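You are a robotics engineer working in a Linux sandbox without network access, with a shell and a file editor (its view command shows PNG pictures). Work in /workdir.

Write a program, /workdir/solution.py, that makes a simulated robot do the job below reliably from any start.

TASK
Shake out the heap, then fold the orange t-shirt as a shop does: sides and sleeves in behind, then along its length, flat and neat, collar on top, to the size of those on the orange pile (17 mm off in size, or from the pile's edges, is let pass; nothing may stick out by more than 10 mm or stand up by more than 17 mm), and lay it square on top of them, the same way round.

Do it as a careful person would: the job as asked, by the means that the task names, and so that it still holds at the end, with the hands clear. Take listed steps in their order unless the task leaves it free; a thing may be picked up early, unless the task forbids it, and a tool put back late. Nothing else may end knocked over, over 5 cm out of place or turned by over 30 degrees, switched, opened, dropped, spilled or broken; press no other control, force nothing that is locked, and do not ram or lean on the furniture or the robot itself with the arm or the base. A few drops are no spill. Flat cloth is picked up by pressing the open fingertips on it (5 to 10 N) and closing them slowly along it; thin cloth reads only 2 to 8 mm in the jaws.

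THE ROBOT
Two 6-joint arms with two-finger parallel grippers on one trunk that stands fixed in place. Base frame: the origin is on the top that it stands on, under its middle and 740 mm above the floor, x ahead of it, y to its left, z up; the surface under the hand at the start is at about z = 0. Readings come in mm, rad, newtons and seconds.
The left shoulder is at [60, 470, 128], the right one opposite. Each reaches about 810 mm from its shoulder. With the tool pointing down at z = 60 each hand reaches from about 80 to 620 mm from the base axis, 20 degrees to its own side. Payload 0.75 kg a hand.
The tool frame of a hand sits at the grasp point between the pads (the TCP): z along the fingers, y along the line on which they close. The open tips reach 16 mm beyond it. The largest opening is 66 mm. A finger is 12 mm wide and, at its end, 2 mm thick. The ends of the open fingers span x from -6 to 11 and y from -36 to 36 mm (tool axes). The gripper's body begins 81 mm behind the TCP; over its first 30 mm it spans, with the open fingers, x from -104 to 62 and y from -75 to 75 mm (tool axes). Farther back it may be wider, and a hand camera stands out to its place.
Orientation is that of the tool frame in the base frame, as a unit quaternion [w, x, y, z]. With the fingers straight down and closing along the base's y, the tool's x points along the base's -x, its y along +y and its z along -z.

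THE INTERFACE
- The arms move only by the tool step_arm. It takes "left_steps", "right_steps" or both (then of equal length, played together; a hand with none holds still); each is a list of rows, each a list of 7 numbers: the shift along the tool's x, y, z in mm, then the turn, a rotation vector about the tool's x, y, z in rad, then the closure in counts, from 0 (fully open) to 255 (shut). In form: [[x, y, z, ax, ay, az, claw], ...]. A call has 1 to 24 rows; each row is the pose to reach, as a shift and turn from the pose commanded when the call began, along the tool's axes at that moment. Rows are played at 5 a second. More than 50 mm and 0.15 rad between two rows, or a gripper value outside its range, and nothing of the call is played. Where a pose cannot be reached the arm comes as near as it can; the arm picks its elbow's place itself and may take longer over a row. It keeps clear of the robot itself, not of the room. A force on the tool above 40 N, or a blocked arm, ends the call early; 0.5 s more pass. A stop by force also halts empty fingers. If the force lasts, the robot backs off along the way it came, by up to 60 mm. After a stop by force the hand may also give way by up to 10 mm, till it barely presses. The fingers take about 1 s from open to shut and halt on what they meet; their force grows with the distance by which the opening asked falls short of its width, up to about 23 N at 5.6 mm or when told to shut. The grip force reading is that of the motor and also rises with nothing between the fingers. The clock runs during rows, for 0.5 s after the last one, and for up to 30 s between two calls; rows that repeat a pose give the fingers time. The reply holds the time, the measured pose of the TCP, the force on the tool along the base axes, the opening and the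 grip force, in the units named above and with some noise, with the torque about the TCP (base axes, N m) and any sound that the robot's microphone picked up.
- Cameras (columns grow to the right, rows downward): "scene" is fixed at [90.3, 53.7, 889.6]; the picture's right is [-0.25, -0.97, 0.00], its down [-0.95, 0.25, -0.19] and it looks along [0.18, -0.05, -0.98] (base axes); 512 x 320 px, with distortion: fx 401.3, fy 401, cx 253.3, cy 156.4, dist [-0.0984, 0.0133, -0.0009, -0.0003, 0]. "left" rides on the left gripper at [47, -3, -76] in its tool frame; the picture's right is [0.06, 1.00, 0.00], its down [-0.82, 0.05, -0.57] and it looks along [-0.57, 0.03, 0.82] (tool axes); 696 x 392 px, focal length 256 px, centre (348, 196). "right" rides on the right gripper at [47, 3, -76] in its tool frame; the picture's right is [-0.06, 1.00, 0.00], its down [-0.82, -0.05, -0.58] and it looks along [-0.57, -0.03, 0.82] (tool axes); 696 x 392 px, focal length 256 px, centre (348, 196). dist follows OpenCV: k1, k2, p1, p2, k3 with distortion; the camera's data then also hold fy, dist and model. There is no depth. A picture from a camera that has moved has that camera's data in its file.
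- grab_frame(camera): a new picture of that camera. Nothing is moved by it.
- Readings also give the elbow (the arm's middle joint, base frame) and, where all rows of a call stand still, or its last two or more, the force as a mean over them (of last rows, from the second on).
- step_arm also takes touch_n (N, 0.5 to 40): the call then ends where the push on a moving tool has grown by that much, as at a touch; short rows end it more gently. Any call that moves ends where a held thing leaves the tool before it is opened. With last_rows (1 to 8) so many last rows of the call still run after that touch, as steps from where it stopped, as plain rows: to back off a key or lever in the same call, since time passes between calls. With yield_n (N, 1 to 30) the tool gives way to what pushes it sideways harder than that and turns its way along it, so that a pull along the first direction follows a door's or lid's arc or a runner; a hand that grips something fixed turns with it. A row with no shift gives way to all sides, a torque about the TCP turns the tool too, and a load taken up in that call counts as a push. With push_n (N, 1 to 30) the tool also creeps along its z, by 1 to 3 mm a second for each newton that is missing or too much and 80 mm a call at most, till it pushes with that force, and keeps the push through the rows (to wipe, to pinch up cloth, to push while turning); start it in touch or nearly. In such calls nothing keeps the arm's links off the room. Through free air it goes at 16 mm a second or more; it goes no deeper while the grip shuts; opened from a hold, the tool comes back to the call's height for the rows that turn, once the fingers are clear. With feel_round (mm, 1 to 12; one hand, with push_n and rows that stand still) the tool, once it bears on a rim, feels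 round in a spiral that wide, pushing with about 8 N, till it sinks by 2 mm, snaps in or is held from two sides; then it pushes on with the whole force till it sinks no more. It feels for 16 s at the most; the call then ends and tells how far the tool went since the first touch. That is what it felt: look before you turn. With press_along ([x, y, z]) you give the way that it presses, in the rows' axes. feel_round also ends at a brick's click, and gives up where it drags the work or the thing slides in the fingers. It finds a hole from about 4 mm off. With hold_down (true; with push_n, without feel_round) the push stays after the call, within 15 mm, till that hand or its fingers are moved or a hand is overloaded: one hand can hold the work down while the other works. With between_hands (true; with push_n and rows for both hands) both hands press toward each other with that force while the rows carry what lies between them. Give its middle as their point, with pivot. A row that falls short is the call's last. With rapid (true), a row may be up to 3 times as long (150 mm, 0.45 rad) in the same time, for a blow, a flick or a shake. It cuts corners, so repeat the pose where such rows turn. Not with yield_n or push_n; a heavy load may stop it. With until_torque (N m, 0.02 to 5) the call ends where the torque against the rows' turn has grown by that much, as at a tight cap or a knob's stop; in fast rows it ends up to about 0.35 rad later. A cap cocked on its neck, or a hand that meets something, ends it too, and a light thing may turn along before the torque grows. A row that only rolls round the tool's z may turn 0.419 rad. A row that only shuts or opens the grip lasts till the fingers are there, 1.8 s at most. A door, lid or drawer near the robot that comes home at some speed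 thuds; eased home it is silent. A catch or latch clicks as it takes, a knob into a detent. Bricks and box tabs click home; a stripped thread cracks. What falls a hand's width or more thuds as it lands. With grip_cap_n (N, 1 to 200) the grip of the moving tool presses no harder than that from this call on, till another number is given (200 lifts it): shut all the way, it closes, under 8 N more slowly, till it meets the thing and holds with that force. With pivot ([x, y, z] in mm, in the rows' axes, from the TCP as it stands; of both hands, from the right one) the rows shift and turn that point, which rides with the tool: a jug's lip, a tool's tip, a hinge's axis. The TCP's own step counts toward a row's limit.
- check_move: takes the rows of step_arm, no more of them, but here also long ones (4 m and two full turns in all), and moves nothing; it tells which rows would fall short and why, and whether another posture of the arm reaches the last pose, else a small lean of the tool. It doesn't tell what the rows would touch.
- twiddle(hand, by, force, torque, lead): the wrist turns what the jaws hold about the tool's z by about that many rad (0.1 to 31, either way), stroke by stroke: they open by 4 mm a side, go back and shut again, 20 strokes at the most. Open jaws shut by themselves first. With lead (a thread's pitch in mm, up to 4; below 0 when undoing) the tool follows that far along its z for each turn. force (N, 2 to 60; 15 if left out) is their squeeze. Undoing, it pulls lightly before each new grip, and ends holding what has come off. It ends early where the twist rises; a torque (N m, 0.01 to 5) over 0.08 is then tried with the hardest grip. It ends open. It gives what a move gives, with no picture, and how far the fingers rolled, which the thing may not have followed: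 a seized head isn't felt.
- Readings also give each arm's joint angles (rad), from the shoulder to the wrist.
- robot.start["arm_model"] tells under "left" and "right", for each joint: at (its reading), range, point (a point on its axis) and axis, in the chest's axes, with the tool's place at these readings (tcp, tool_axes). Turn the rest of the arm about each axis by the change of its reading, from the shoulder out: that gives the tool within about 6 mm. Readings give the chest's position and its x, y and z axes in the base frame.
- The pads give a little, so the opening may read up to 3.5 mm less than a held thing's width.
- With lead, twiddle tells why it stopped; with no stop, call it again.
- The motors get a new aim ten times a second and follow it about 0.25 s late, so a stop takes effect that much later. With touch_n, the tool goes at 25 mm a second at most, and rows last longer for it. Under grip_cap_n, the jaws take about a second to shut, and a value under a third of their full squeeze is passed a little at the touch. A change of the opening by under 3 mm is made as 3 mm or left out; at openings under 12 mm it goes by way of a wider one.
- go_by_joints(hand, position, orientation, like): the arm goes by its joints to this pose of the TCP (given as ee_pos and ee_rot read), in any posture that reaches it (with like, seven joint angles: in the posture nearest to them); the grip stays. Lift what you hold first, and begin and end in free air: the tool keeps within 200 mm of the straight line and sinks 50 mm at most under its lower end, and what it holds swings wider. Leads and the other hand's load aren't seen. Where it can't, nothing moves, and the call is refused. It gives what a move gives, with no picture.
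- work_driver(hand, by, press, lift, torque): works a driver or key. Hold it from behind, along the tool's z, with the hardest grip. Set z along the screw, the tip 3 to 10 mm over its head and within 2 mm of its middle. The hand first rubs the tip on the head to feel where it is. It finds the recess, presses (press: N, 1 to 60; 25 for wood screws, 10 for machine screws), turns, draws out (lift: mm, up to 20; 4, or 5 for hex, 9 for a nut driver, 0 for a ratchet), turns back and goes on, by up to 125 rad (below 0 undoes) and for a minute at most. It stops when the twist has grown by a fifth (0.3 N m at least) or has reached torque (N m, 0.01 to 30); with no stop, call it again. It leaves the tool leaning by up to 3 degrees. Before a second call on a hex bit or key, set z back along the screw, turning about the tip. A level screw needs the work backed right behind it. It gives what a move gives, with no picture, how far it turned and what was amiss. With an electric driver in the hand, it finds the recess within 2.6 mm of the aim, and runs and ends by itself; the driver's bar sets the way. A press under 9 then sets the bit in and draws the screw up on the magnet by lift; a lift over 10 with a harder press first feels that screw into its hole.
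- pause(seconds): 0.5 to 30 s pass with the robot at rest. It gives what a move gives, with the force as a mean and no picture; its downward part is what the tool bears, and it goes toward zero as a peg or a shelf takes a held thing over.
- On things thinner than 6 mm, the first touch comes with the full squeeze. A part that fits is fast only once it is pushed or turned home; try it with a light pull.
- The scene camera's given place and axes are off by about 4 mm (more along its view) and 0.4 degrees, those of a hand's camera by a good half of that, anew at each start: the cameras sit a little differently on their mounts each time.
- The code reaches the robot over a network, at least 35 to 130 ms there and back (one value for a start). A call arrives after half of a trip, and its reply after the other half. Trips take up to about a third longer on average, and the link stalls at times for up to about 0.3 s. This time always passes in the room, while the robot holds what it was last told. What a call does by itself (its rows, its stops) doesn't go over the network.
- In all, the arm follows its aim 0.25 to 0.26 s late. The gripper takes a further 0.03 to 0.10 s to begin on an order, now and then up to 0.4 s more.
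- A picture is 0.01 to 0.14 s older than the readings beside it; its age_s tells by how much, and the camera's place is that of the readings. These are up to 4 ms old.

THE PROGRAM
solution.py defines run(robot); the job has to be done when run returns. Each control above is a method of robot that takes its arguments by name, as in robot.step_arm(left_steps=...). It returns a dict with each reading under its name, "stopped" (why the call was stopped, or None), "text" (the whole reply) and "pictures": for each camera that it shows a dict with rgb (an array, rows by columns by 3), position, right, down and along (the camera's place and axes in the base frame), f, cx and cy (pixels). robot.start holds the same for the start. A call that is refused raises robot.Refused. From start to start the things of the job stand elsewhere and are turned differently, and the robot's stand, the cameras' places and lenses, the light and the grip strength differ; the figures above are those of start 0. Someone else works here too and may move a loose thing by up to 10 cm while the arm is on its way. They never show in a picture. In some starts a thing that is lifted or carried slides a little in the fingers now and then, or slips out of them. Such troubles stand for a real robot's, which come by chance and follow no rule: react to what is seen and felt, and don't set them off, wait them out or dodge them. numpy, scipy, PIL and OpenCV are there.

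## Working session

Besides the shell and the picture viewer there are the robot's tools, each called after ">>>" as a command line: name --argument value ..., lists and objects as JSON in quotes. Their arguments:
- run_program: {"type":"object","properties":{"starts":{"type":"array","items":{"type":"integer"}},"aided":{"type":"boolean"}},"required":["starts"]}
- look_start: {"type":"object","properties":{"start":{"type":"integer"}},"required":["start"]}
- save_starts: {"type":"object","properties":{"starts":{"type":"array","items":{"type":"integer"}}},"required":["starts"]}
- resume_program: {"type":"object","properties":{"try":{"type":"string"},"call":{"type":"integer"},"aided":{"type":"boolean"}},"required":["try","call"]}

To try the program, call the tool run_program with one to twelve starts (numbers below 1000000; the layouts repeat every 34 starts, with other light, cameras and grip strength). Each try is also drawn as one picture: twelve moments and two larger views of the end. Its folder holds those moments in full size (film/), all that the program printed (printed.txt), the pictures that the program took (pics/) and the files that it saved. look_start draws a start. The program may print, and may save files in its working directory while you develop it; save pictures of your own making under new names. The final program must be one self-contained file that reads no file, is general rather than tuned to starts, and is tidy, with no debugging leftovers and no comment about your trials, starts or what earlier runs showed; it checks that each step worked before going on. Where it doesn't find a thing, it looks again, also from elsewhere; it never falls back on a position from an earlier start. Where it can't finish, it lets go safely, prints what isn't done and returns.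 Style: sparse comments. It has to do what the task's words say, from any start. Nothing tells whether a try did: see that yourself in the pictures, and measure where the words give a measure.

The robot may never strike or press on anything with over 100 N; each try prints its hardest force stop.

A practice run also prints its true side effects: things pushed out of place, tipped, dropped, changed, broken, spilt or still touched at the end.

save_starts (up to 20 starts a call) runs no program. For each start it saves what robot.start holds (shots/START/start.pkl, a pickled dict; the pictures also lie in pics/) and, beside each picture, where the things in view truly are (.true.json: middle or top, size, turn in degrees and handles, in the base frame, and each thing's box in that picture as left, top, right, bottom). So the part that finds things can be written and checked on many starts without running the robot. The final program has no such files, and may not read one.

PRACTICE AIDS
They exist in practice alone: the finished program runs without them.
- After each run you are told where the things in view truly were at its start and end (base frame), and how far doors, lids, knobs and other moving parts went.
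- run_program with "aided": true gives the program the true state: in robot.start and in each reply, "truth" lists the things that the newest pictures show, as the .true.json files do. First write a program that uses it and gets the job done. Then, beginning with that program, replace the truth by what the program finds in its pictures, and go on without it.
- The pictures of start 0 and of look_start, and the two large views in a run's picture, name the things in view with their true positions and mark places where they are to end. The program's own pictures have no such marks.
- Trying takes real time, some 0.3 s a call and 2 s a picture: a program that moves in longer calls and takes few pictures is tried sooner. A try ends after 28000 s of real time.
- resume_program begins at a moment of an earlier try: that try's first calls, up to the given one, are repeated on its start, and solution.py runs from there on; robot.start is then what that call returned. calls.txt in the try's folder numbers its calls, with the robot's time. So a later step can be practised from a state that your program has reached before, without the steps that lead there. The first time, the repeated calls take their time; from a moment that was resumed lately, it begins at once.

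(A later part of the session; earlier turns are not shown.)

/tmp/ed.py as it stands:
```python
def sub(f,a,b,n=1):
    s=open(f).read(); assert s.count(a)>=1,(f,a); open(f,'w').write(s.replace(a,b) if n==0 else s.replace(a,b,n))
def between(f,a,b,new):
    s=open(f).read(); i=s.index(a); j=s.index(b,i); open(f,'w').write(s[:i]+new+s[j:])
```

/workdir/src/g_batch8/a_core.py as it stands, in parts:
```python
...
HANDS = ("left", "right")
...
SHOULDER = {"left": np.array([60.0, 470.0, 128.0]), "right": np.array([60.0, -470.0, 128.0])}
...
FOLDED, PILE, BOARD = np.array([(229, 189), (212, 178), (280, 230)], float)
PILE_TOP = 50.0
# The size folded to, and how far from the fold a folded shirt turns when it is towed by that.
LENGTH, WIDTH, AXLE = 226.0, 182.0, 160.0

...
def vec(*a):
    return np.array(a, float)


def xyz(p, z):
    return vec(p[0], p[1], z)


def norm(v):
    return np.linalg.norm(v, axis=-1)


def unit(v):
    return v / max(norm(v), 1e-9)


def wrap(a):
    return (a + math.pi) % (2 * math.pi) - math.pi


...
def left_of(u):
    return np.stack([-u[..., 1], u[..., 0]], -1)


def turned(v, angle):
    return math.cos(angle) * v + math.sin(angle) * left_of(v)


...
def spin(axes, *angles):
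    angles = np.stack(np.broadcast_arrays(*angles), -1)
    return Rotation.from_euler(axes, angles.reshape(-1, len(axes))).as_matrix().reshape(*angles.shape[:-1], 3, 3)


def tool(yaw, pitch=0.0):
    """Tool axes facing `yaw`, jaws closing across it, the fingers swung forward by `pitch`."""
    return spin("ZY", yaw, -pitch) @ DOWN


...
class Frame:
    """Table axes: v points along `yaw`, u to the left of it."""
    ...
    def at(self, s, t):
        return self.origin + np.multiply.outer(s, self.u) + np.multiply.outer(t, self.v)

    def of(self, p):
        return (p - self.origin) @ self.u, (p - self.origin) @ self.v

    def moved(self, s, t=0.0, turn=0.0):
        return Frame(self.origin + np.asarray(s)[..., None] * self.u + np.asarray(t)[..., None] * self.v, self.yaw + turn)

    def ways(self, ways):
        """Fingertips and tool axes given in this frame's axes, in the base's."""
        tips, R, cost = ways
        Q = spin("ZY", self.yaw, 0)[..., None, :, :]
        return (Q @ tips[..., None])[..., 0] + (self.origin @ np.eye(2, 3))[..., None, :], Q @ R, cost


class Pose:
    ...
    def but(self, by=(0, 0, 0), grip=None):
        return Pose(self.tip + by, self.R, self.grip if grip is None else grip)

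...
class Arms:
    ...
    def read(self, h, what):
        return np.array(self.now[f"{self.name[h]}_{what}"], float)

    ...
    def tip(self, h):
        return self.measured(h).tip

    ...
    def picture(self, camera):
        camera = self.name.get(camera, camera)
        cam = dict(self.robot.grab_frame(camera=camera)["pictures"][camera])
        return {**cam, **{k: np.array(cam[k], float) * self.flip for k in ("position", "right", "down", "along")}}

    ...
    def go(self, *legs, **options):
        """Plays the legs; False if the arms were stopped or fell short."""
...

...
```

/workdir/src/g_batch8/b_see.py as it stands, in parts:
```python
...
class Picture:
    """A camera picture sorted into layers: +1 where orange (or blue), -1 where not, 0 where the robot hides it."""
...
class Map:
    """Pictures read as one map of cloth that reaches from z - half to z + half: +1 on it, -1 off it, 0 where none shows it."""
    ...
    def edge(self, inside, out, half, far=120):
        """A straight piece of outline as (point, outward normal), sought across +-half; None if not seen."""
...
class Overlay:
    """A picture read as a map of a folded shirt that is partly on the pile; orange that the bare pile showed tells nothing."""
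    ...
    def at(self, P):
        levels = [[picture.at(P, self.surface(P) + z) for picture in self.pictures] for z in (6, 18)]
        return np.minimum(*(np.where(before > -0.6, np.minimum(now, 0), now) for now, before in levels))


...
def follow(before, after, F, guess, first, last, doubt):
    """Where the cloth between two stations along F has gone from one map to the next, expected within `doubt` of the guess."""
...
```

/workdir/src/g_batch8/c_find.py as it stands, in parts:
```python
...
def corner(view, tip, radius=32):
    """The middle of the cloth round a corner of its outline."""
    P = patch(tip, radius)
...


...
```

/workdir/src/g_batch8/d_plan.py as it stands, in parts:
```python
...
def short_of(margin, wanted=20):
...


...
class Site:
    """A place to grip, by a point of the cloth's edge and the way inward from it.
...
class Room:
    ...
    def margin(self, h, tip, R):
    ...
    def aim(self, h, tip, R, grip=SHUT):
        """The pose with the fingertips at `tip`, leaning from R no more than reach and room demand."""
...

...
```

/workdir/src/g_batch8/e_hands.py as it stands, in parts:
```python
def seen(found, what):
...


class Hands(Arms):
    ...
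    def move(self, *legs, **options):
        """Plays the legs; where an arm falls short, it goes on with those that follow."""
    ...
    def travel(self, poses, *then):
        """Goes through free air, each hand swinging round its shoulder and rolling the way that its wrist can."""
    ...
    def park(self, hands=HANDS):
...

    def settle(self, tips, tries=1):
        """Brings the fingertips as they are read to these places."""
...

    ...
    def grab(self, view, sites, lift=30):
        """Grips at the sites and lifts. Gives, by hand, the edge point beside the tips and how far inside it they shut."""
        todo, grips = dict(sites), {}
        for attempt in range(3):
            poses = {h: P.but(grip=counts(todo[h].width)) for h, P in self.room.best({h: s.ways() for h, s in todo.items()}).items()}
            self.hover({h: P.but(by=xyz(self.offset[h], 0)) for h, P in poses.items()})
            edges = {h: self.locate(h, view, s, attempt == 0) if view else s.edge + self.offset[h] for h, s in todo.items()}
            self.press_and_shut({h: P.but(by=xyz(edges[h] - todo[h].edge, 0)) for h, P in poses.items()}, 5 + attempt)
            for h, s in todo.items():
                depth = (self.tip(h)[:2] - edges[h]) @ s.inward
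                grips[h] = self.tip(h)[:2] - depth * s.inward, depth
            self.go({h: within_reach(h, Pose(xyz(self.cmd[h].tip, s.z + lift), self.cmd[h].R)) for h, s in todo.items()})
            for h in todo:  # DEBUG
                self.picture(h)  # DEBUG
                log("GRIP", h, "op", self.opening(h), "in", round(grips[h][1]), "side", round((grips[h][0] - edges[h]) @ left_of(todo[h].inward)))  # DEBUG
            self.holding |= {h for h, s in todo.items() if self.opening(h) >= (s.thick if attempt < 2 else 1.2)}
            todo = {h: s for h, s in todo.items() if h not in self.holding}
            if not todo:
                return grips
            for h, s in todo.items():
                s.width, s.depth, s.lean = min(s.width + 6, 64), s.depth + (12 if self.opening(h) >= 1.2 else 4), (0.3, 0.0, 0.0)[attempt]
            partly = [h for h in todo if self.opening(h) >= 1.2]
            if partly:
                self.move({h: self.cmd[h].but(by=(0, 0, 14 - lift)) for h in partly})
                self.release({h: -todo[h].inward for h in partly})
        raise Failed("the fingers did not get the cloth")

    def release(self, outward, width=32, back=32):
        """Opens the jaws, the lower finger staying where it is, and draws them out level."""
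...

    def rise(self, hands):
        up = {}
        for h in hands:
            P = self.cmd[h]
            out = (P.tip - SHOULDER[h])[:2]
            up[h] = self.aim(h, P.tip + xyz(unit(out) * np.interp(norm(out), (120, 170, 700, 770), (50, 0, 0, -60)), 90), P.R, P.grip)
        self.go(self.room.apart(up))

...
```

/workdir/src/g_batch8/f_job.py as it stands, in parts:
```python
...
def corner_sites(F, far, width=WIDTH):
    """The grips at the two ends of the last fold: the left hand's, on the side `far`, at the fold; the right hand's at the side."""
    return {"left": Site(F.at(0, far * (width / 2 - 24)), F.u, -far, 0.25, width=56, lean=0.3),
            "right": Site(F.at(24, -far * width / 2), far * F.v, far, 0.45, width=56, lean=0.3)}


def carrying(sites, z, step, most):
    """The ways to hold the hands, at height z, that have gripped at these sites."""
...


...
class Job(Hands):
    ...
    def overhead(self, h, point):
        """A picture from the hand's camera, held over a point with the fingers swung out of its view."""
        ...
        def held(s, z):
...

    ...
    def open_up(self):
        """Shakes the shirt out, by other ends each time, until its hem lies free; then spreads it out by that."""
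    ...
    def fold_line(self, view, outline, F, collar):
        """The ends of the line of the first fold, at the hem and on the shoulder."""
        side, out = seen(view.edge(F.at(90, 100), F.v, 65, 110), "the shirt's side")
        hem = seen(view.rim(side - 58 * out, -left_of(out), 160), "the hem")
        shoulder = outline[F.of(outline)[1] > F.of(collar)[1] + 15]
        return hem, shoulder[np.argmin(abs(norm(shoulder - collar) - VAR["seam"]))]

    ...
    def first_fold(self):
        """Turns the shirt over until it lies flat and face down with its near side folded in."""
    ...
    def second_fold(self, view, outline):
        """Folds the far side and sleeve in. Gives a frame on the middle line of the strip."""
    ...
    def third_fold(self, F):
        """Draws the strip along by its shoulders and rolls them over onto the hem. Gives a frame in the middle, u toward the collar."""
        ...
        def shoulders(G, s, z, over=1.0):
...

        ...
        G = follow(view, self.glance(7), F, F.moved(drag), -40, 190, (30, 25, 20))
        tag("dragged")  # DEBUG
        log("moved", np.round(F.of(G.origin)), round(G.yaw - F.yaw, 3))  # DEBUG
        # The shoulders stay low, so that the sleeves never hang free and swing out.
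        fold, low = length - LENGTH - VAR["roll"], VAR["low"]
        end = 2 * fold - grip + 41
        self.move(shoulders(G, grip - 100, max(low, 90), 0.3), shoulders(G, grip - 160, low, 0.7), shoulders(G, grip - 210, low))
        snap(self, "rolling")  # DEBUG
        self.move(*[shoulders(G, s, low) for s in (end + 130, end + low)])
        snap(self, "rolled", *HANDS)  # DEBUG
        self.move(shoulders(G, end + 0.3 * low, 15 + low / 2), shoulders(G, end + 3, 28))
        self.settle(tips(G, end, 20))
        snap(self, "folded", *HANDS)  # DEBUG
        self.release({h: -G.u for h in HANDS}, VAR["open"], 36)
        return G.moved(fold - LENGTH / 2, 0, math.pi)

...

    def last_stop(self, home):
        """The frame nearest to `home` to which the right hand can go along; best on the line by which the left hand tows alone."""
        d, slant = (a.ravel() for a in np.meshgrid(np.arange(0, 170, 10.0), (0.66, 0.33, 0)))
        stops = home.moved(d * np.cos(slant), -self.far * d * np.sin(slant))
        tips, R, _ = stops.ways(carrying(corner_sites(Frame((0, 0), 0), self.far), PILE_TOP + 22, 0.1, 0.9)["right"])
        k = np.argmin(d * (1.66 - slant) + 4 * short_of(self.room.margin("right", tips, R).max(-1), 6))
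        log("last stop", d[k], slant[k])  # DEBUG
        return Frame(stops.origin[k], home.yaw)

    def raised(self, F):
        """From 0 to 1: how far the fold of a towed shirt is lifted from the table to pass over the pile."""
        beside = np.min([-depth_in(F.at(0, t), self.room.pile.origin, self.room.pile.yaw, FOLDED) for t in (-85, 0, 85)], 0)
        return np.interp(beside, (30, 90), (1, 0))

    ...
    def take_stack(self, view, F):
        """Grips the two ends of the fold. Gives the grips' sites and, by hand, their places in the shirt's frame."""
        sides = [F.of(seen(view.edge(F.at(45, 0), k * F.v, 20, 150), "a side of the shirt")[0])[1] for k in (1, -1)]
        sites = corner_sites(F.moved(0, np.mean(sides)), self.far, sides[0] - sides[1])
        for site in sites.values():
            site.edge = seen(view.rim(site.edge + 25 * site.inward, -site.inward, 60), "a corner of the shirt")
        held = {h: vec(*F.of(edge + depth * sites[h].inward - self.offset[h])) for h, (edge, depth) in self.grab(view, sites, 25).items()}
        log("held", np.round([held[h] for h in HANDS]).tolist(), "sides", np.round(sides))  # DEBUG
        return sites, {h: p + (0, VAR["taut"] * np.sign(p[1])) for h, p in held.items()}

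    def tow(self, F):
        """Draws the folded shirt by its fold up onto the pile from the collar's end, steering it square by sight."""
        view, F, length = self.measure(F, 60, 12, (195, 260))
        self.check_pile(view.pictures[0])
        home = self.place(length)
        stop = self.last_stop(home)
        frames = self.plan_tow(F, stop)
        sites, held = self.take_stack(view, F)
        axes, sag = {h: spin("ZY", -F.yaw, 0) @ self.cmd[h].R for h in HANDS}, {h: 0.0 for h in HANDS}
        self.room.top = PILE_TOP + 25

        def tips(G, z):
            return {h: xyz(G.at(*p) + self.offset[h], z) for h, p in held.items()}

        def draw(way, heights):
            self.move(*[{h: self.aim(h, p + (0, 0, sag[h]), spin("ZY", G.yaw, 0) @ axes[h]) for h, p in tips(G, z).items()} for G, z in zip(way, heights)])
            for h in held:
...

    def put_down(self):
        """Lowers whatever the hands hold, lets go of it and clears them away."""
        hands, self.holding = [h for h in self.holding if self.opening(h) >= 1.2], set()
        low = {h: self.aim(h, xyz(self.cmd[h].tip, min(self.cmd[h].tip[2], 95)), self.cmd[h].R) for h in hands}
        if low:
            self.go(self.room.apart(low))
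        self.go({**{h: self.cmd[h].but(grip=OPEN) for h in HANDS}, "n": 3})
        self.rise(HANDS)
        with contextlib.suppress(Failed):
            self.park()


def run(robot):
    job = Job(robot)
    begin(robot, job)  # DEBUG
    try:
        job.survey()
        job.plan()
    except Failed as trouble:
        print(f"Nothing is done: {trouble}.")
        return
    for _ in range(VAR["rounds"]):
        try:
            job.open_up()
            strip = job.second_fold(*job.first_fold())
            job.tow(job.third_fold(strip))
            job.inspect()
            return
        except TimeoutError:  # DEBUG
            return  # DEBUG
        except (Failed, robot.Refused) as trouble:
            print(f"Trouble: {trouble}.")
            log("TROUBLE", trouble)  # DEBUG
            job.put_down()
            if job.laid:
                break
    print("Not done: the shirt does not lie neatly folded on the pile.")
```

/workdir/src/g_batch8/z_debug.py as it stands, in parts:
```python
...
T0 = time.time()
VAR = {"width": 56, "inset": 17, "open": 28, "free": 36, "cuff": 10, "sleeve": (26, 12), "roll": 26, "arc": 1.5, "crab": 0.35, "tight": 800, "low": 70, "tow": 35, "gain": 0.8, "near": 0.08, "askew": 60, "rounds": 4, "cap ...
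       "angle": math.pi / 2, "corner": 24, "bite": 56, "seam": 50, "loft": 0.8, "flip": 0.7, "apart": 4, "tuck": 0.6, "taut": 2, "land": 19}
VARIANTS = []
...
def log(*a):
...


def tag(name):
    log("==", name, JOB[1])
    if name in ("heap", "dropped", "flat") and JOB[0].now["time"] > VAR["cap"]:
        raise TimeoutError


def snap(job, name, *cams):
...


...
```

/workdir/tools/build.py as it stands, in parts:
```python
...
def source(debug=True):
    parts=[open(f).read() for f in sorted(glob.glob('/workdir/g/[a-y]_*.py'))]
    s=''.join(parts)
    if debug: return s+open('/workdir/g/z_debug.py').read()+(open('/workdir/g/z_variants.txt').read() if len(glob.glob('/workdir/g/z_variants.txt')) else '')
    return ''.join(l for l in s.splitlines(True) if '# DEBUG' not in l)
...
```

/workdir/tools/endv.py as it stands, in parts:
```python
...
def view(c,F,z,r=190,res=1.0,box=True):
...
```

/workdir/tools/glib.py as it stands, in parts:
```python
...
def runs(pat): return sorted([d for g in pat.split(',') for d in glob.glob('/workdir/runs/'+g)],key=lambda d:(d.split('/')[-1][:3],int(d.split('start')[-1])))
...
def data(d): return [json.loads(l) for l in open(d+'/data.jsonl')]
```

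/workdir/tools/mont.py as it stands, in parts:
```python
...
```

```bash
cd /workdir; python3 - <<'E'
import sys; sys.path.insert(0,'tools')
import glib,json
for d in glib.runs('031_*'):
    D=glib.data(d)
    for t in [t for r in D for t in (r.get('truth') or []) if t['name']=='orange t-shirt'][-1:]: print(d[-3:],{k:v for k,v in t.items() if k not in('corners','own_corners','name','box','neck')})
for t in D[-1]['truth']: print(t)
E
cat tools/third.py | head -40; python3 tools/third.py '031_*' | cut -c1-330
```

```text
578 {'centre': [91.0, -263.0, 61.0], 'top_z': 86.0, 'lies_open': 0.27}
579 {'centre': [355.0, 297.0, 61.0], 'top_z': 85.0, 'lies_open': 0.3}
581 {'centre': [145.0, -192.0, 60.0], 'top_z': 84.0, 'lies_open': 0.29}
583 {'centre': [353.0, 232.0, 62.0], 'top_z': 91.0, 'lies_open': 0.28}
586 {'centre': [-13.0, -209.0, 62.0], 'top_z': 84.0, 'lies_open': 0.29}
588 {'centre': [128.0, -253.0, 61.0], 'top_z': 86.0, 'lies_open': 0.28}
590 {'centre': [326.0, 245.0, 64.0], 'top_z': 93.0, 'lies_open': 0.25}
595 {'centre': [161.0, -230.0, 61.0], 'top_z': 86.0, 'lies_open': 0.28}
597 {'centre': [7.0, -220.0, 60.0], 'top_z': 84.0, 'lies_open': 0.28}
599 {'centre': [276.0, 364.0, 61.0], 'top_z': 87.0, 'lies_open': 0.26}
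602 {'centre': [-70.0, -253.0, 59.0], 'top_z': 85.0, 'lies_open': 0.28}
609 {'centre': [193.0, -212.0, 60.0], 'top_z': 86.0, 'lies_open': 0.32}
{'name': 'orange t-shirt', 'centre': [193.0, -212.0, 60.0], 'corners': [[84.0, -135.0, 55.0], [116.0, -335.0, 59.0], [309.0, -276.0, 81.0], [274.0, -86.0, 54.0]], 'top_z': 86.0, 'own_corners': [[276.0, -150.0, 58.0], [284.0, -298.0, 56.0], [204.0, -258.0, 61.0], [214.0, -226.0, 63.0]], 'lies_open': 0.32, 'neck': [310.0, -173.0, 49.0]}
{'name': 'folded orange t-shirt', 'centre': [199.0, -219.0, 39.0], 'size': [189.0, 229.0, 21.0], 'yaw': -71.0, 'tilt': 0, 'foot_top_z': [29.0, 50.0]}
{'name': 'folded orange t-shirt', 'centre': [207.0, -208.0, 18.0], 'size': [189.0, 229.0, 21.0], 'yaw': -74.0, 'tilt': 0, 'foot_top_z': [6.0, 30.0]}
{'name': 'shirt board', 'centre': [194.0, -215.0, 4.0], 'size': [230.0, 280.0, 8.0], 'yaw': -72.0, 'tilt': 0, 'foot_top_z': [0.0, 8.0]}
import sys,re; sys.path.insert(0,'/workdir/tools')
import numpy as np,glib
S=glib.build()
def states(d):
    """tag -> the record of the call before it (the last round)"""
    L=open(d+'/log.txt').read().split('\n');D=glib.data(d);k=-1;out={}
    for l in L:
        if l.startswith('[t='): k+=1
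        if l.startswith('=='): out.setdefault(l.split()[1],[]).append(k)
    return L,D,out
def shirt(r,m):
    t=[x for x in r.get('truth') or [] if x['name']=='orange t-shirt']
    if not t: return None
    t=t[0];return dict(hem=np.array(t['own_corners'][:2])*m,cuff=np.array(t['own_corners'][2:])*m,neck=np.array(t['neck'])*m,corners=np.array(t['corners'])[:,:2]*m[:2],top=t['top_z'])
if __name__=='__main__':
  for d in glib.runs(sys.argv[1]):
    L,D,T=states(d);m=np.array([1,-1,1]) if glib.mirrored(d) else np.ones(3)
    idx=[i for i,l in enumerate(L) if l.startswith('== strip')]
    if not idx: continue
    i0=idx[-1];g=re.match(r'size (\d+) (\d+).*\[\s*(-?[\d.]+)\s+(-?[\d.]+)\s*\] (-?[\d.]+)',L[i0+1]);F=S.Frame((float(g[3]),float(g[4])),float(g[5]))
    print(d[-3:],'len',g[1],g[2],re.search(r"'low': \d+",L[0])[0],*[l for l in L[i0:] if l.startswith(('moved','held'))][:2],*[l.split()[1]+l[l.index('['):l.index(']')+1] for l in L[i0:] if l.startswith('    align')][:2])
    mv=[l for l in L[i0:] if l.startswith('moved')][0];a=[float(x) for x in re.findall(r'-?[\d.]+',mv)];G=F.moved(a[0],a[1],a[2])
    for t in ('strip','dragged','rolled','folded','stack'):
        if t not in T: continue
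        r=D[T[t][-1]];s=shirt(r,m);H=F if t=='strip' else G
        if not s: continue
        f=lambda P:str([[int(round(v)) for v in H.of(q[:2])] for q in P]).replace(' ','')
        nm={'left':'right','right':'left'} if m[1]<0 else {'left':'left','right':'right'}
        from scipy.spatial.transform import Rotation as Ro
        tip=[(np.array(r[nm[h]+'_ee_pos'])+16*Ro.from_quat(np.roll(r[nm[h]+'_ee_rot'],-1)).as_matrix()[:,2])*m for h in ('left','right')]
        print('   ',t.ljust(8),'hem',f(s['hem']),'neck',f([s['neck']]),int(s['neck'][2]),'corners',f(sorted(s['corners'],key=lambda q:H.of(q)[0])),'tips',f(tip) if t not in('strip','stack') else '',[int(q[2]) for q in tip] if t=='folded' else '')
578 len 429 180 'low': 70 held [[388.0, 67.0], [394.0, -68.0]] moved [250. -12.] -0.019 left[1. 8.] right[-2. 10.]
    strip    hem [[4,-15],[7,52]] neck [[426,2]] 2 corners [[-2,-88],[6,83],[408,85],[417,-71]] tips  
    dragged  hem [[7,-21],[10,48]] neck [[362,3]] 121 corners [[3,-96],[5,87],[351,93],[353,-86]] tips [[349,78],[352,-68]] 
    rolled   hem [[7,-21],[8,48]] neck [[95,-5]] 73 corners [[3,-96],[4,87],[211,95],[213,-93]] tips [[91,72],[82,-75]] 
    folded   hem [[-18,-28],[-25,42]] neck [[19,2]] 30 corners [[-33,77],[-13,-103],[152,112],[175,-76]] tips [[13,72],[13,-70]] [20, 32]
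    stack    hem [[-18,-27],[-25,43]] neck [[-17,2]] 30 corners [[-35,75],[-13,-103],[154,112],[177,-75]] tips  
579 len 432 182 'low': 70 held [[396.0, 72.0], [403.0, -72.0]] moved [201. -17.] -0.045 left[6. 3.] right[-2.  9.]
    strip    hem [[2,41],[7,-34]] neck [[425,6]] 2 corners [[1,93],[4,-82],[414,92],[418,-86]] tips  
    dragged  hem [[2,39],[8,-38]] neck [[359,10]] 122 corners [[2,93],[5,-86],[345,-89],[372,68]] tips [[344,82],[346,-77]] 
    rolled   hem [[-36,35],[-28,-42]] neck [[85,12]] 67 corners [[-38,89],[-30,-92],[192,97],[195,-90]] tips [[82,81],[73,-77]] 
    folded   hem [[-90,26],[-75,-49]] neck [[11,12]] 34 corners [[-97,79],[-72,-99],[119,111],[145,-75]] tips [[2,80],[7,-76]] [15, 24]
    stack    hem [[-91,29],[-77,-47]] neck [[-31,14]] 16 corners [[-97,82],[-74,-98],[123,112],[147,-75]] tips  
581 len 435 186 'low': 55 held [[400.0, 68.0], [404.0, -69.0]] moved [266. -16.] -0.068 left[ 1. 10.] right[-6. 13.]
    strip    hem [[1,-62],[14,45]] neck [[428,-1]] 2 corners [[2,80],[9,-102],[423,-79],[423,82]] tips  
    dragged  hem [[-1,-62],[14,47]] neck [[372,-2]] 116 corners [[3,82],[5,-100],[357,-87],[376,86]] tips [[371,72],[361,-77]] 
    rolled   hem [[-1,-61],[14,49]] neck [[80,4]] 58 corners [[2,-100],[8,90],[207,-94],[210,95]] tips [[77,78],[72,-71]] 
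    folded   hem [[-40,-61],[-25,50]] neck [[23,7]] 33 corners [[-36,-100],[-33,88],[160,-93],[162,100]] tips [[12,76],[16,-73]] [18, 20]
    stack    hem [[-40,-61],[-25,50]] neck [[-20,7]] 9 corners [[-35,-101],[-32,88],[162,-91],[166,99]] tips  
583 len 423 179 'low': 55 held [[389.0, 68.0], [388.0, -63.0]] moved [244. -20.] -0.068 left[ -8. -10.] right[-19.   9.]
    strip    hem [[2,30],[6,-67]] neck [[415,2]] 2 corners [[-5,71],[-2,-104],[395,76],[425,-54]] tips  
    dragged  hem [[2,31],[3,-65]] neck [[363,-2]] 120 corners [[-8,73],[-4,-101],[341,-87],[355,75]] tips [[345,60],[346,-88]] 
    rolled   hem [[-37,37],[-38,-59]] neck [[68,3]] 62 corners [[-47,-96],[-46,78],[151,-99],[180,77]] tips [[48,62],[60,-87]] 
    folded   hem [[-68,39],[-67,-60]] neck [[2,4]] 28 corners [[-76,81],[-75,-98],[115,-91],[124,92]] tips [[-19,62],[5,-86]] [20, 24]
    stack    hem [[-84,30],[-75,-68]] neck [[-24,3]] 31 corners [[-95,71],[-79,-105],[104,102],[113,-80]] tips  
586 len 437 181 'low': 100 held [[399.0, 65.0], [403.0, -71.0]] moved [201.   8.] 0.015 left[19. -1.] right[12. -6.]
    strip    hem [[-5,-29],[26,34]] neck [[427,-6]] 2 corners [[-3,-65],[12,70],[424,80],[429,-62]] tips  
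    dragged  hem [[-4,-34],[25,28]] neck [[347,-6]] 135 corners [[-2,-72],[11,65],[344,-91],[351,85]] tips [[333,90],[330,-67]] 
    rolled   hem [[-3,-35],[26,27]] neck [[110,-10]] 121 corners [[-1,-73],[10,64],[213,107],[220,-86]] tips [[113,90],[97,-65]] 
    folded   hem [[-14,-37],[11,27]] neck [[5,-11]] 44 corners [[-5,-101],[16,100],[176,-92],[177,95]] tips [[10,88],[-3,-66]] [17, 21]
    stack    hem [[-16,-36],[9,23]] neck [[-31,-23]] 5 corners [[-28,-93],[-27,78],[176,96],[177,-92]] tips  
588 len 432 181 'low': 100 held [[390.0, 67.0], [398.0, -68.0]] moved [247. -20.] -0.045 left[3. 5.] right[-1.  6.]
    strip    hem [[-3,-29],[10,35]] neck [[424,9]] 2 corners [[-1,87],[-1,-83],[418,-71],[436,60]] tips  
    dragged  hem [[-2,-28],[11,37]] neck [[362,6]] 127 corners [[0,-90],[1,89],[353,-88],[356,95]] tips [[353,85],[353,-67]] 
    rolled   hem [[-1,-28],[12,36]] neck [[117,-2]] 111 corners [[2,89],[2,-92],[218,-84],[220,96]] tips [[119,82],[108,-73]] 
    folded   hem [[-7,-30],[3,36]] neck [[19,-1]] 34 corners [[-6,90],[-2,-94],[176,100],[177,-83]] tips [[16,78],[10,-71]] [17, 20]
    stack    hem [[-7,-30],[4,32]] neck [[-31,-2]] 6 corners [[-24,71],[-7,-95],[176,100],[178,-84]] tips  
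590 len 423 168 'low': 100 held [[402.0, 67.0], [398.0, -65.0]] moved [169.  16.] 0.03 left[-6.  8.] right[-5. 10.]
    strip    hem [[14,27],[14,-44]] neck [[429,12]] 4 corners [[6,-80],[9,81],[415,-71],[436,57]] tips  
    dragged  hem [[14,29],[11,-43]] neck [[386,2]] 104 corners [[4,-79],[9,84],[371,-68],[392,61]] tips [[373,62],[356,-75]] 
    rolled   hem [[14,28],[12,-43]] neck [[111,9]] 99 corners [[6,-80],[8,83],[212,-86],[219,78]] tips [[102,70],[92,-71]] 
    folded   hem [[-48,21],[-41,-49]] neck [[-1,8]] 32 corners [[-59,77],[-45,-83],[131,91],[145,-74]] tips [[-14,68],[-8,-75]] [23, 15]
    stack    hem [[-47,10],[-37,-57]] neck [[-55,3]] 30 corners [[-63,66],[-37,-94],[125,100],[156,-62]] tips  
595 len 429 183 'low': 70 held [[393.0, 64.0], [395.0, -72.0]] moved [205. -11.] -0.023 left[ 5. -2.] right[8. 8.]
    strip    hem [[-9,-47],[3,65]] neck [[417,-3]] 2 corners [[-5,80],[8,-96],[414,-73],[416,70]] tips  
    dragged  hem [[-7,-46],[5,65]] neck [[346,-3]] 118 corners [[-3,81],[12,-98],[324,-88],[335,96]] tips [[331,77],[331,-65]] 
    rolled   hem [[-9,-46],[3,65]] neck [[86,-4]] 73 corners [[-5,81],[8,-98],[200,-94],[206,93]] tips [[77,74],[78,-71]] 
    folded   hem [[-28,-43],[-28,53]] neck [[10,2]] 33 corners [[-30,80],[-10,-98],[147,106],[162,-81]] tips [[-5,73],[6,-66]] [18, 19]
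    stack    hem [[-31,-51],[-32,50]] neck [[-46,-9]] 2 corners [[-52,64],[-9,-106],[145,107],[164,-80]] tips  
597 len 433 181 'low': 55 held [[398.0, 68.0], [400.0, -71.0]] moved [164.  20.] 0.049 left[0. 4.] right[-11.  -9.]
    strip    hem [[-1,-44],[17,39]] neck [[427,0]] 2 corners [[0,69],[2,-94],[427,-72],[442,49]] tips  
    dragged  hem [[-1,-43],[17,37]] neck [[367,-2]] 115 corners [[1,-94],[9,77],[358,-106],[378,59]] tips [[359,68],[349,-95]] 
    rolled   hem [[-13,-44],[4,37]] neck [[73,2]] 61 corners [[-11,70],[-10,-95],[194,88],[202,-98]] tips [[72,71],[47,-90]] 
    folded   hem [[-44,-48],[-36,31]] neck [[14,4]] 36 corners [[-48,69],[-39,-99],[146,98],[160,-88]] tips [[6,73],[-4,-87]] [17, 25]
    stack    hem [[-44,-47],[-35,32]] neck [[-25,7]] 17 corners [[-47,70],[-38,-98],[148,97],[160,-89]] tips  
599 len 428 172 'low': 70 held [[401.0, 65.0], [393.0, -61.0]] moved [304. -18.] -0.086 left[-1. -1.] right[ 1. -9.]
    strip    hem [[14,24],[2,-42]] neck [[416,9]] 2 corners [[-3,81],[-2,-85],[431,62],[432,-44]] tips  
    dragged  hem [[15,23],[3,-42]] neck [[340,2]] 121 corners [[-1,-86],[0,81],[321,-81],[348,78]] tips [[345,57],[312,-76]] 
    rolled   hem [[7,26],[-5,-40]] neck [[70,10]] 67 corners [[-11,-90],[-9,82],[191,-97],[203,87]] tips [[68,67],[61,-68]] 
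    folded   hem [[-53,31],[-57,-40]] neck [[-2,10]] 29 corners [[-62,87],[-60,-89],[134,-86],[135,100]] tips [[-7,66],[-8,-66]] [20, 26]
    stack    hem [[-70,23],[-64,-48]] neck [[-68,10]] 17 corners [[-88,77],[-60,-97],[107,119],[134,-64]] tips  
602 len 430 184 'low': 70 held [[398.0, 75.0], [395.0, -55.0]] moved [139.  -1.] -0.019 left[-1.  0.] right[4. 6.]
    strip    hem [[-1,-32],[8,60]] neck [[422,17]] 2 corners [[1,-92],[1,105],[417,83],[429,-36]] tips  
    dragged  hem [[-1,-31],[11,59]] neck [[352,16]] 116 corners [[-1,-91],[6,104],[334,-75],[364,70]] tips [[340,75],[333,-53]] 
    rolled   hem [[-4,-31],[8,60]] neck [[80,16]] 73 corners [[-3,-93],[2,105],[198,-92],[203,88]] tips [[73,78],[76,-52]] 
    folded   hem [[-57,-30],[-48,67]] neck [[7,18]] 30 corners [[-57,-90],[-54,109],[139,97],[141,-87]] tips [[-3,79],[4,-55]] [22, 19]
    stack    hem [[-69,-42],[-77,54]] neck [[-27,16]] 26 corners [[-88,96],[-58,-102],[106,117],[140,-64]] tips  
609 len 425 193 'low': 100 held [[365.0, 66.0], [387.0, -74.0]] moved [229. -12.] -0.049 left[ 9. -4.] right[ 5. -2.]
    strip    hem [[-18,-52],[-4,73]] neck [[410,5]] 2 corners [[-14,-96],[-11,77],[401,-82],[414,59]] tips  
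    dragged  hem [[-17,-53],[-1,72]] neck [[351,-15]] 126 corners [[-13,-97],[-9,75],[325,-105],[366,39]] tips [[311,76],[326,-81]] 
    rolled   hem [[-14,-54],[-3,73]] neck [[123,-17]] 108 corners [[-10,74],[-9,-99],[199,98],[201,-97]] tips [[115,79],[95,-77]] 
    folded   hem [[-26,-47],[-15,78]] neck [[16,-9]] 44 corners [[-24,-92],[-13,89],[155,-99],[161,109]] tips [[14,80],[-4,-72]] [20, 20]
    stack    hem [[-27,-52],[-23,76]] neck [[-56,-3]] 2 corners [[-46,79],[-42,-89],[149,116],[158,-90]] tips  
```

```bash
cd /workdir; cat tools/ed.py; cat > /tmp/e9.py <<'E'
import sys; sys.path.insert(0,'/workdir/tools')
from ed import sub,between
J='/workdir/g/f_job.py';H='/workdir/g/e_hands.py'
sub('/workdir/g/a_core.py','226.0, 182.0, 160.0','226.0, 178.0, 160.0')
sub('/workdir/g/b_see.py','for z in (6, 18)]','for z in (6, 24)]')
sub(J,'side - 58 * out','side - 61 * out')
sub(J,'''Site(F.at(0, far * (width / 2 - 24)), F.u, -far, 0.25, width=56, lean=0.3),''','''Site(F.at(0, far * (width / 2 - 32)), F.u, -far, 0.25, width=56, lean=0.3, thick=5),''')
sub(J,'''far * F.v, far, 0.45, width=56, lean=0.3)}''','''far * F.v, far, 0.45, width=56, lean=0.3, thick=5)}''')
sub(J,'view.edge(F.at(45, 0), k * F.v, 20, 150), "a side of the shirt")[0])[1]','view.edge(F.at(32, 0), k * F.v, 16, 150), "a side of the shirt")[0])[1]')
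sub(J,'for s in (end + 130, end + low)])','for s in (end + 130, end + 0.55 * low)])')
sub(J,'shoulders(G, end + 0.3 * low, 15 + low / 2)','shoulders(G, end + 0.25 * low, 0.58 * low)')
sub(H,'''(0.3, 0.0, 0.0)[attempt]
''','''(0.3, 0.0, 0.0)[attempt]
                if s.facing:
                    along = left_of(s.inward)
                    s.edge = s.edge + 8 * np.sign((corner(view, s.edge, 45) - s.edge) @ along) * along
''')
sub(H,'''    def rise(self, hands):''','''    def brace(self, hands):
        """Raises the aims by as much as the arms would sink at their next move."""
        sink = {h: norm((self.cmd[h].tip - SHOULDER[h])[:2]) / 27 + self.tip(h)[2] - self.cmd[h].tip[2] for h in hands}
        self.go({h: self.cmd[h].but(by=(0, 0, max(z, 0))) for h, z in sink.items()})

    def rise(self, hands):''')
between(J,'    def last_stop(self, home):','    def raised(self, F):','''    def last_stop(self, home):
        """The frame nearest to `home` to which the right hand can go along, allowing for the turn that the left one's pull then gives."""
        d, slant = (a.ravel() for a in np.meshgrid(np.arange(0, 200, 10.0), (0.66, 0.5, 0.33, 0)))
        grip, turn = self.far * (WIDTH / 2 - 32), self.far * np.minimum(d * (0.002 - 0.001 * slant), 0.25)
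        stops = home.moved(d * np.cos(slant), grip - self.far * d * np.sin(slant), turn).moved(0, -grip)
        tips, R, _ = stops.ways(carrying(corner_sites(Frame((0, 0), 0), self.far), PILE_TOP + 22, 0.1, 0.9)["right"])
        k = np.argmin(d * (1.66 - slant) + 4 * short_of(self.room.margin("right", tips, R).max(-1), 6))
        log("last stop", d[k], slant[k])  # DEBUG
        return Frame(stops.origin[k], stops.yaw[k])

''')
between(J,'        axes, sag = {h: spin(','    def put_down(self):','''        axes, sag, fix = {h: spin("ZY", -F.yaw, 0) @ self.cmd[h].R for h in HANDS}, {h: 0.0 for h in HANDS}, vec(0, 0, 0)
        self.room.top = PILE_TOP + 25

        def poses(G, z):
            return {h: self.aim(h, xyz(G.moved(*fix).at(*p) + self.offset[h], z + sag[h]), spin("ZY", G.yaw, 0) @ axes[h]) for h, p in held.items()}

        def draw(way, heights):
            self.move(*map(poses, way, heights))
            for h in held:
                sag[h] = np.clip(sag[h] + heights[-1] - self.tip(h)[2], -10, 40)

        def steer(G, last):
            # The lifted fold draws the rest along, and so shows farther ahead than it comes to lie.
            found = follow(view, Overlay(Picture(self.picture("scene")), view.pictures[0], self.room.surface), F, G, 40, length + 30, (10, 9, 25))
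            miss = np.clip(vec(*G.of(found.at(*VAR["bias"])), wrap(found.yaw - G.yaw)), (-25, -25, -0.18), (25, 25, 0.18))
            fix[:] -= 0.5 * miss[0], 0.8 * miss[1], fix[2] / 2 if last else 0.8 * miss[2]
            tag("towing")  # DEBUG
            log("steer", np.round(home.of(G.origin)), "front", np.round(G.of(found.origin)), "tail", round(G.of(found.at(200, 0))[1]), "sag", np.round(list(sag.values())), "fix", np.round(fix * (1, 1, 100)))  # DEBUG

        def land():
            self.settle({h: xyz(self.tip(h), PILE_TOP + VAR["land"]) for h in held})
            self.brace(held)

        lifted = np.maximum.accumulate([self.raised(G) for G in frames])
        heights, n = VAR["tow"] + (PILE_TOP + 34 - VAR["tow"]) * lifted, len(frames)
        heights[-3:] -= (3, 6, 9)
        looks = [k for k in (n - 5, n - 3, n - 2) if k > 0]
        pauses = sorted({0, int(lifted.argmax()), *looks, n - 1})
        for a, b in zip([-1] + pauses, pauses):
            draw(frames[a + 1:b + 1], heights[a + 1:b + 1])
            if b in looks:
                steer(frames[b], b == n - 2)
            else:  # DEBUG
                snap(self, "towed")  # DEBUG
        self.laid = True
        land()
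        snap(self, "landed", *HANDS)  # DEBUG
        self.release({"right": -turned(sites["right"].inward, stop.yaw - F.yaw)}, VAR["free"], 30)
        rest = norm(stop.origin - home.origin)
        if rest > 1:
            del held["right"]
            way = [Frame(stop.origin + k * (home.origin - stop.origin), stop.yaw + k * (home.yaw - stop.yaw))
                   for k in np.linspace(0, 1, 3 + int(rest / 20))[1:]]
            draw(way[:-1], [PILE_TOP + 26] * (len(way) - 1))
            self.park(["right"])
            steer(way[-2], True)
            draw([home] * 2, [PILE_TOP + 26] * 2)
            land()
            snap(self, "alone", "left")  # DEBUG
        self.release({"left": -home.u}, VAR["free"], 30)

    def overhang(self):
        """Looks at the pile from above. Gives how far the shirt stands out over its edges at the most."""
        self.park()
        snap(self, "laid")  # DEBUG
        point, pile = self.from_above
        outline = seen(Map([self.overhead("left", point)], PILE_TOP + 12).outline(pile.origin, 380), "the pile")
        over = [((outline - pile.at(0, 5)) @ d).max() - size / 2 for d, size in zip((pile.u, pile.v, -pile.u, -pile.v), (*FOLDED[::-1],) * 2)]
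        log("over", np.round(over))  # DEBUG
        self.park()
        snap(self, "end")  # DEBUG
        return max(over)

    def take_off(self):
        """Lifts the shirt off the pile by its chest and lays it back on the table."""
        middle, F = self.room.pile.origin, self.shaken_at
        self.grab(None, {"left": Site(middle, unit(middle - SHOULDER["left"][:2]), depth=0, z=PILE_TOP + 22, skew=0.8)}, 60)
        self.move(*[{"left": self.aim("left", xyz(middle, z), self.cmd["left"].R)} for z in (200, 320, 440)])
        self.laid, self.room.top = False, PILE_TOP
        over, *down = ({"left": self.aim("left", xyz(F.at(s, 100), z), tool(F.yaw - 1.0, 0.5))} for s, z in ((40, 440), (40, 300), (200, 90)))
        self.travel(over, *down)
        self.put_down()

''')
between(J,'    for _ in range(VAR["rounds"]):','ZZZ','') if 0 else None
s=open(J).read()
s=s[:s.index('    for _ in range(VAR["rounds"]):')]+'''    for _ in range(VAR["rounds"]):
        try:
            if job.laid:
                job.take_off()
            job.open_up()
            job.tow(job.third_fold(job.second_fold(*job.first_fold())))
            overhang = job.overhang()
            if overhang <= VAR["accept"]:
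                return
            print(f"The shirt stands {overhang:.0f} mm out over the pile.")
        except TimeoutError:  # DEBUG
            return  # DEBUG
        except (Failed, robot.Refused) as trouble:
            print(f"Trouble: {trouble}.")
            log("TROUBLE", trouble)  # DEBUG
            job.put_down()
    print("Not done: the shirt does not lie neatly folded and square on the pile.")
'''
open(J,'w').write(s)
D='/workdir/g/z_debug.py'
sub(D,'"low": 70','"low": 105, "bias": (14, 5), "accept": 14')
sub(D,'"seam": 50','"seam": 46')
sub(D,'if name in ("heap", "dropped", "flat") and','if name in ("dropped", "flat") and')
E
python3 /tmp/e9.py; echo > g/z_variants.txt; python3 tools/build.py; cat tools/fake3.py | head -80
```

```text
def sub(f,a,b,n=1):
    s=open(f).read(); assert s.count(a)>=1,(f,a); open(f,'w').write(s.replace(a,b) if n==0 else s.replace(a,b,n))
def between(f,a,b,new):
    s=open(f).read(); i=s.index(a); j=s.index(b,i); open(f,'w').write(s[:i]+new+s[j:])
# kinematic stand-in with drawn pictures, to catch crashes and unreachable poses before a real try
import sys,pickle,json,numpy as np,os,cv2,types,time,traceback,io,contextlib
sys.path.insert(0,'/workdir/tools')
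from scipy.spatial.transform import Rotation as Ro
import build,glib
CAM={'left':([47,-3,-76],[.06,1,0],[-.82,.05,-.57],[-.57,.03,.82]),'right':([47,3,-76],[-.06,1,0],[-.82,-.05,-.58],[-.57,-.03,.82])}
PILES={2:(20,-252,-3),8:(-40,-235,0),23:(-40,-250,0),24:(-96,-222,18),25:(-85,-200,0),26:(33,-202,-6),27:(-70,-235,-5)}
OR=(190,110,55)
class Fake:
    class Refused(Exception):pass
    def __init__(s,n,S):
        s.S=S;s.start=pickle.load(open(f'/workdir/shots/{n}/start.pkl','rb'));T=glib.truth(n)
        s.r=dict(s.start);s.t=0;s.c={};s.path=[];s.cloth=[];s.hook=None;s.cpu=0
        for h in('left','right'):
            w,x,y,z=s.r[h+'_ee_rot'];s.c[h]=(np.array(s.r[h+'_ee_pos']),Ro.from_quat([x,y,z,w]).as_matrix())
        p=[t for t in T if t['name'].startswith('folded') and t['centre'][2]>30]
        x,y,a=(*p[0]['centre'][:2],p[0]['yaw']+90) if p else PILES[n%34]
        s.pile=S.Frame((x,y),np.radians(a))
        s.limit,s.wall=S.find_limit(S.Picture(glib.cam(f'/workdir/shots/{n}/pics/000_scene.png')))
        K=np.array(T[0]['own_corners'])[2:,:2];c=K.mean(0);d=(K[0]-c)*1.04;e=S.left_of(d)*.75
        s.cloth=[np.array([c+d,c+.5*d+.7*e,c+e,c-.5*d+.7*e,c-d,c-.5*d-.7*e,c-e,c+.5*d-.7*e])];s.lines=[]
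    def step_arm(s,left_steps=None,right_steps=None,**o):
        r=dict(s.r);r['text']='';n=0;r['stopped']=None
        json.dumps([left_steps,right_steps,o])
        for h,st in(('left',left_steps),('right',right_steps)):
            if not st:continue
            n=len(st);assert n<=24
            p,R=s.c[h];pp,pR=p,R;k=3 if o.get('rapid') else 1
            for row in st:
                q=p+R@row[:3];Q=R@Ro.from_rotvec(row[3:6]).as_matrix()
                assert np.linalg.norm(q-pp)<=50*k and Ro.from_matrix(pR.T@Q).magnitude()<=.15*k and 0<=row[6]<=255
                pp,pR=q,Q
            floor=50 if s.S.depth_in((q+16*Q[:,2])[:2],s.pile.origin,s.pile.yaw,(229,189))>0 else 0
            if 'push_n' in o:
                way=Q@o.get('press_along',np.array([0,0,1.]));q=q+way*(floor+16*-Q[2,2]-9-q[2])/way[2]
            s.c[h]=(q,Q);w=max(3,66*(1-row[6]/255));low=q[2]+16*Q[2,2]-w/2*abs(Q[2,1])+3-floor
            x,y,z,ww=Ro.from_matrix(Q).as_quat();r[h+'_ee_pos']=np.round(q+[0,0,3-min(low,0)],1).tolist();r[h+'_ee_rot']=[ww,x,y,z];r[h+'_opening']=round(w,1)
            r[h+'_force']=[0,0,3.5-min(low,0)]
        s.t+=n*.2+.6;r['time']=s.t;r['text']='time';s.r=r;return r
    def grab_frame(s,camera):
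        t0=time.process_time()
        if s.hook:s.hook(camera)
        s.t+=.12;c=dict(s.start['pictures'][camera]);S=s.S
        if camera!='scene':
            Q=s.c[camera][1];o,a,b,d=map(np.array,CAM[camera]);c.update(position=np.array(s.r[camera+'_ee_pos'])+Q@o,right=Q@a,down=Q@b,along=Q@d)
        H,W=c['rgb'].shape[:2];uv=np.stack(np.meshgrid(np.arange(W),np.arange(H)),-1).reshape(-1,1,2).astype(float)
        K=np.array([[c['f'],0,c['cx']],[0,c.get('fy',c['f']),c['cy']],[0,0,1]])
        nn=cv2.undistortPoints(uv,K,None if c.get('dist') is None else np.array(c['dist'],float)).reshape(H,W,2)
        D=nn[...,:1]*np.array(c['right'])+nn[...,1:]*np.array(c['down'])+np.array(c['along']);e=np.array(c['position'])
        on=lambda z:(e+D*((z-e[2])/np.minimum(D[...,2],-1e-3))[...,None])[...,:2]
        im=np.zeros((H,W,3),np.uint8);im[:]=(140,138,128);P=on(0)
        im[P[...,0]>s.limit-(6 if s.wall else 0)]=(100,99,92)
        if s.wall: im[P[...,0]>s.limit+6]=(135,133,124)
        im[S.depth_in(on(8),s.pile.origin,s.pile.yaw,S.BOARD)>0]=(60,90,125)
        m=np.zeros((2000,2000),np.uint8)
        for poly in s.cloth: cv2.fillPoly(m,[np.round(poly+1000).astype(np.int32)],255)
        for l in s.lines: cv2.polylines(m,[np.round(l+1000).astype(np.int32)],False,160,4)
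        m=cv2.remap(m,np.clip(on(5)+1000,0,1999).astype(np.float32),None,cv2.INTER_LINEAR)
        im[m>100]=(np.array(OR)*(m[m>100,None]/255)).astype(np.uint8)
        for z in (19,30,41): im[S.depth_in(on(z),s.pile.origin,s.pile.yaw,S.PILE)>0]=OR
        P=on(50);im[(abs(S.norm(P-s.pile.at(0,115))-55)<3)&(S.depth_in(P,s.pile.origin,s.pile.yaw,S.PILE)>0)]=(150,85,42)
        c['rgb']=im;s.cpu+=time.process_time()-t0
        return {'pictures':{camera:c}}
def plot(S,f,n):
    j=S.JOB[0];im=np.full((290,400,3),255,np.uint8)
    px=lambda P:np.round(np.stack([(600-P[...,1])/3,(660-P[...,0])/3],-1)).astype(np.int32)
    def poly(F,P,c,t=1): cv2.polylines(im,[px(F.at(*np.array(P,float).T))],True,c,t,cv2.LINE_AA)
    box=lambda a,b:[(-a,-b),(a,-b),(a,b),(-a,b)]
    for p,r in(((0,0),45),((60,470),90),((60,-470),90),((60,470),65),((60,-470),65)): cv2.circle(im,tuple(map(int,px(np.array(p)))),r//3,(0,0,0),1)
    y=int((660-j.room.limit)/3);cv2.line(im,(0,y),(400,y),(0,0,0),3 if j.room.wall else 1)
    poly(j.room.pile,box(115,140),(200,100,0));poly(j.room.pile,box(94,114),(0,100,255),2)
    half=np.array([S.HEM,S.ARMPIT,S.CUFF_LOW,S.CUFF,S.SEAM,S.COLLAR,S.NAPE]);whole=np.r_[half,half[::-1]*[1,-1]]
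    poly(j.spread_at,whole,(0,170,0));poly(j.folded_at,whole.clip((0,-92),999),(0,0,220))
    if len(S.JOB)>2:
        F,home,run,via,lead,axle=S.JOB[-1];R=[(0,-93),(0,93),(215,93),(215,-93)];poly(F,R,(200,0,200),2)
        Gs=S.spaced(S.route(F,home.moved(run),via,lead,axle));P=[F.origin]+[G.origin for G in Gs]+[home.origin]
        for G in Gs[::-5]: poly(G,R,(220,170,220))
        cv2.polylines(im,[px(np.array(P))],False,(120,0,120),1,cv2.LINE_AA)
    cv2.putText(im,str(n),(5,20),0,.7,(0,0,0),2);cv2.rectangle(im,(0,0),(399,289),(128,128,128));cv2.imwrite('plan.png',im)
def dry(n):
```

```bash
cd /workdir; python3 - <<'E'
import sys; sys.path.insert(0,'/workdir/tools')
from ed import sub,between
J='/workdir/g/f_job.py'
sub(J,'''            draw(frames[a + 1:b + 1], heights[a + 1:b + 1])
''','''            draw(frames[a + 1:b + 1], heights[a + 1:b + 1])
            self.laid = b in looks and home.of(frames[b].origin)[0] < 80
''')
E
python3 tools/build.py; sed -n 80,140p tools/fake3.py;  OMP_NUM_THREADS=1 python3 tools/fake3.py 0 21 24 25 | sed 's/\[ *[0-9. -]*\] [-0-9.]* c[0-9]* //g' | cut -c1-700
```

```text
def dry(n):
    d=f'/tmp/fk/{n}';os.makedirs(d,exist_ok=True);os.chdir(d)
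    for f in('log.txt','data.jsonl'):open(f,'w').close()
    S=types.ModuleType('S');exec(compile(build.source(),'all','exec'),S.__dict__);S.VAR['rounds']=1;S.VAR['cap']=999
    f=Fake(n,S);J=S.Job
    half=np.array([S.HEM,S.ARMPIT,S.CUFF_LOW,S.CUFF,S.SEAM,S.COLLAR,S.NAPE]);whole=np.r_[half,half[::-1]*[1,-1]]
    def draw(job,F,P,lines=()):
        f.cloth=[F.at(*np.array(P,float).T)*job.flip[:2]];f.lines=[F.at(*np.array(l).T)*job.flip[:2] for l in lines]
    def after(name,fn):
        old=getattr(J,name)
        def new(job,*a):
            r=old(job,*a);fn(job,r);return r
        setattr(J,name,new)
    after('shake_out',lambda j,r:draw(j,j.shaken_at,[(150,54),(-155,54),(-155,200),(-230,280),(230,280),(150,200)]))
    after('spread',lambda j,r:draw(j,j.spread_at,whole))
    after('turn_over',lambda j,r:draw(j,j.folded_at,whole.clip((0,-92),999)))
    def strip(j,r):
        draw(j,j.folded_at,whole.clip((0,-92),(999,92)))
        def hook(cam):
            if cam=='scene' and j.holding:
                F=j.folded_at;drag=F.of(j.cmd['left'].tip[:2])[0]-375
                draw(j,S.Frame(F.at(drag,0),F.yaw),whole.clip((0,-92),(250,92)));f.drag=drag;f.hook=None
        f.hook=hook
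    after('second_fold',strip)
    def stack(j,F): draw(j,F.moved(-197),whole.clip((197,-92),(999,92)))
    after('third_fold',lambda j,r:stack(j,r.moved(-116)))
    after('tow',lambda j,r:stack(j,j.place(226)))
    t=time.process_time();out=io.StringIO()
    try:
        with contextlib.redirect_stdout(out): S.run(f)
    except Exception: out.write(traceback.format_exc()[-700:])
    try: plot(S,f,n)
    except Exception as e: out.write(repr(e))
    L=open('log.txt').read().split('\n');tg='';res=[]
    for l in L:
        if l.startswith('=='):tg=l[3:].rsplit(' ',1)[0]
        if 'TIGHT' in l and tg and int(l.split()[2])<-3: res.append(tg+':'+l[9:])
    pl=' '.join(l.strip()[6:].replace('cost ','c') for l in L if 'place' in l)
    return f"{n} t={f.t:.0f} cpu={time.process_time()-t-f.cpu:.1f} lim {f.limit:.0f} pile {f.pile.origin.round()} {pl} {[l for l in L if l.startswith(('drag','last stop','tow','    hidden'))]} strains {[int(l.split()[-1]) for l in L if 'strain' in l]}\n"+''.join('      '+r+'\n' for r in res)+out.getvalue()
if __name__=='__main__':
    from multiprocessing import Pool
    ns=[int(a) for a in sys.argv[1:]] or list(range(34))
    with Pool(min(len(ns),os.cpu_count())) as p:
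        for r in p.imap(dry,ns): print(r,end='')
    from mont import mont
    mont([cv2.imread(f'/tmp/fk/{n}/plan.png') for n in ns],6,'/workdir/view/a.png',['']*len(ns))
0 t=241 cpu=14.7 lim 646 pile [  99. -257.] ['drag 150 cost 35', 'last stop 0.0 0.66', 'tow run 50 lead 140 axle 160.0 via [60  0] cost 75 strain 20 askew 0.0 radius 88'] strains [6, 0, 0, 0, 0, 11, 0, 88, 1, 1, 2, 4, 6]
21 t=245 cpu=15.5 lim 554 pile [309. 376.] ['drag 150 cost 42', 'last stop 100.0 0.66', 'tow run 50 lead 140 axle 160.0 via [ -60 -120] cost 73 strain 20 askew 0.0 radius 52'] strains [5, 0, 0, 0, 0, 6, 0, 52, 1, 1, 1, 5]
24 t=258 cpu=15.8 lim 496 pile [ -96. -222.] ['drag 110 cost 61', 'last stop 120.0 0.33', 'tow run 75 lead 60 axle 160.0 via [ 60 120] cost 52 strain 44 askew 0.0 radius 134'] strains [1, 0, 2, 0, 0, 0, 17, 4, 4, 134, 2, 2, 1, 8, 17, 10, 1]
      towed: right -11 row 9 [[28.0, 34.0, 75.0]]
      towed: right -9 row 0 [[-7.0, 43.0, 81.0]]
      towing: right -4 row 0 [[-31.0, 59.0, 81.0]]
25 t=263 cpu=15.1 lim 532 pile [ -85. -200.] ['drag 170 cost 49', 'last stop 50.0 0.5', 'tow run 200 lead 140 axle 160.0 via [120  60] cost 57 strain 0 askew 0.0 radius 39'] strains [2, 0, 0, 0, 0, 1, 6, 39, 1, 1, 1, 4, 49, 2]
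      towing: right -4 row 2 [[-118.0, 50.0, 75.0]]
      towing: right -49 row 6 [[-128.0, 45.0, 73.0]]
      towed: right -8 row 0 [[-137.0, 41.0, 69.0]]
      towed: right -11 row 0 [[-137.0, 41.0, 89.0]]
      landed: right -16 row 1 [[-135.0, 44.0, 100.0]]
      landed: right -31 row 1 [[-89.0, 16.0, 202.0]]
```

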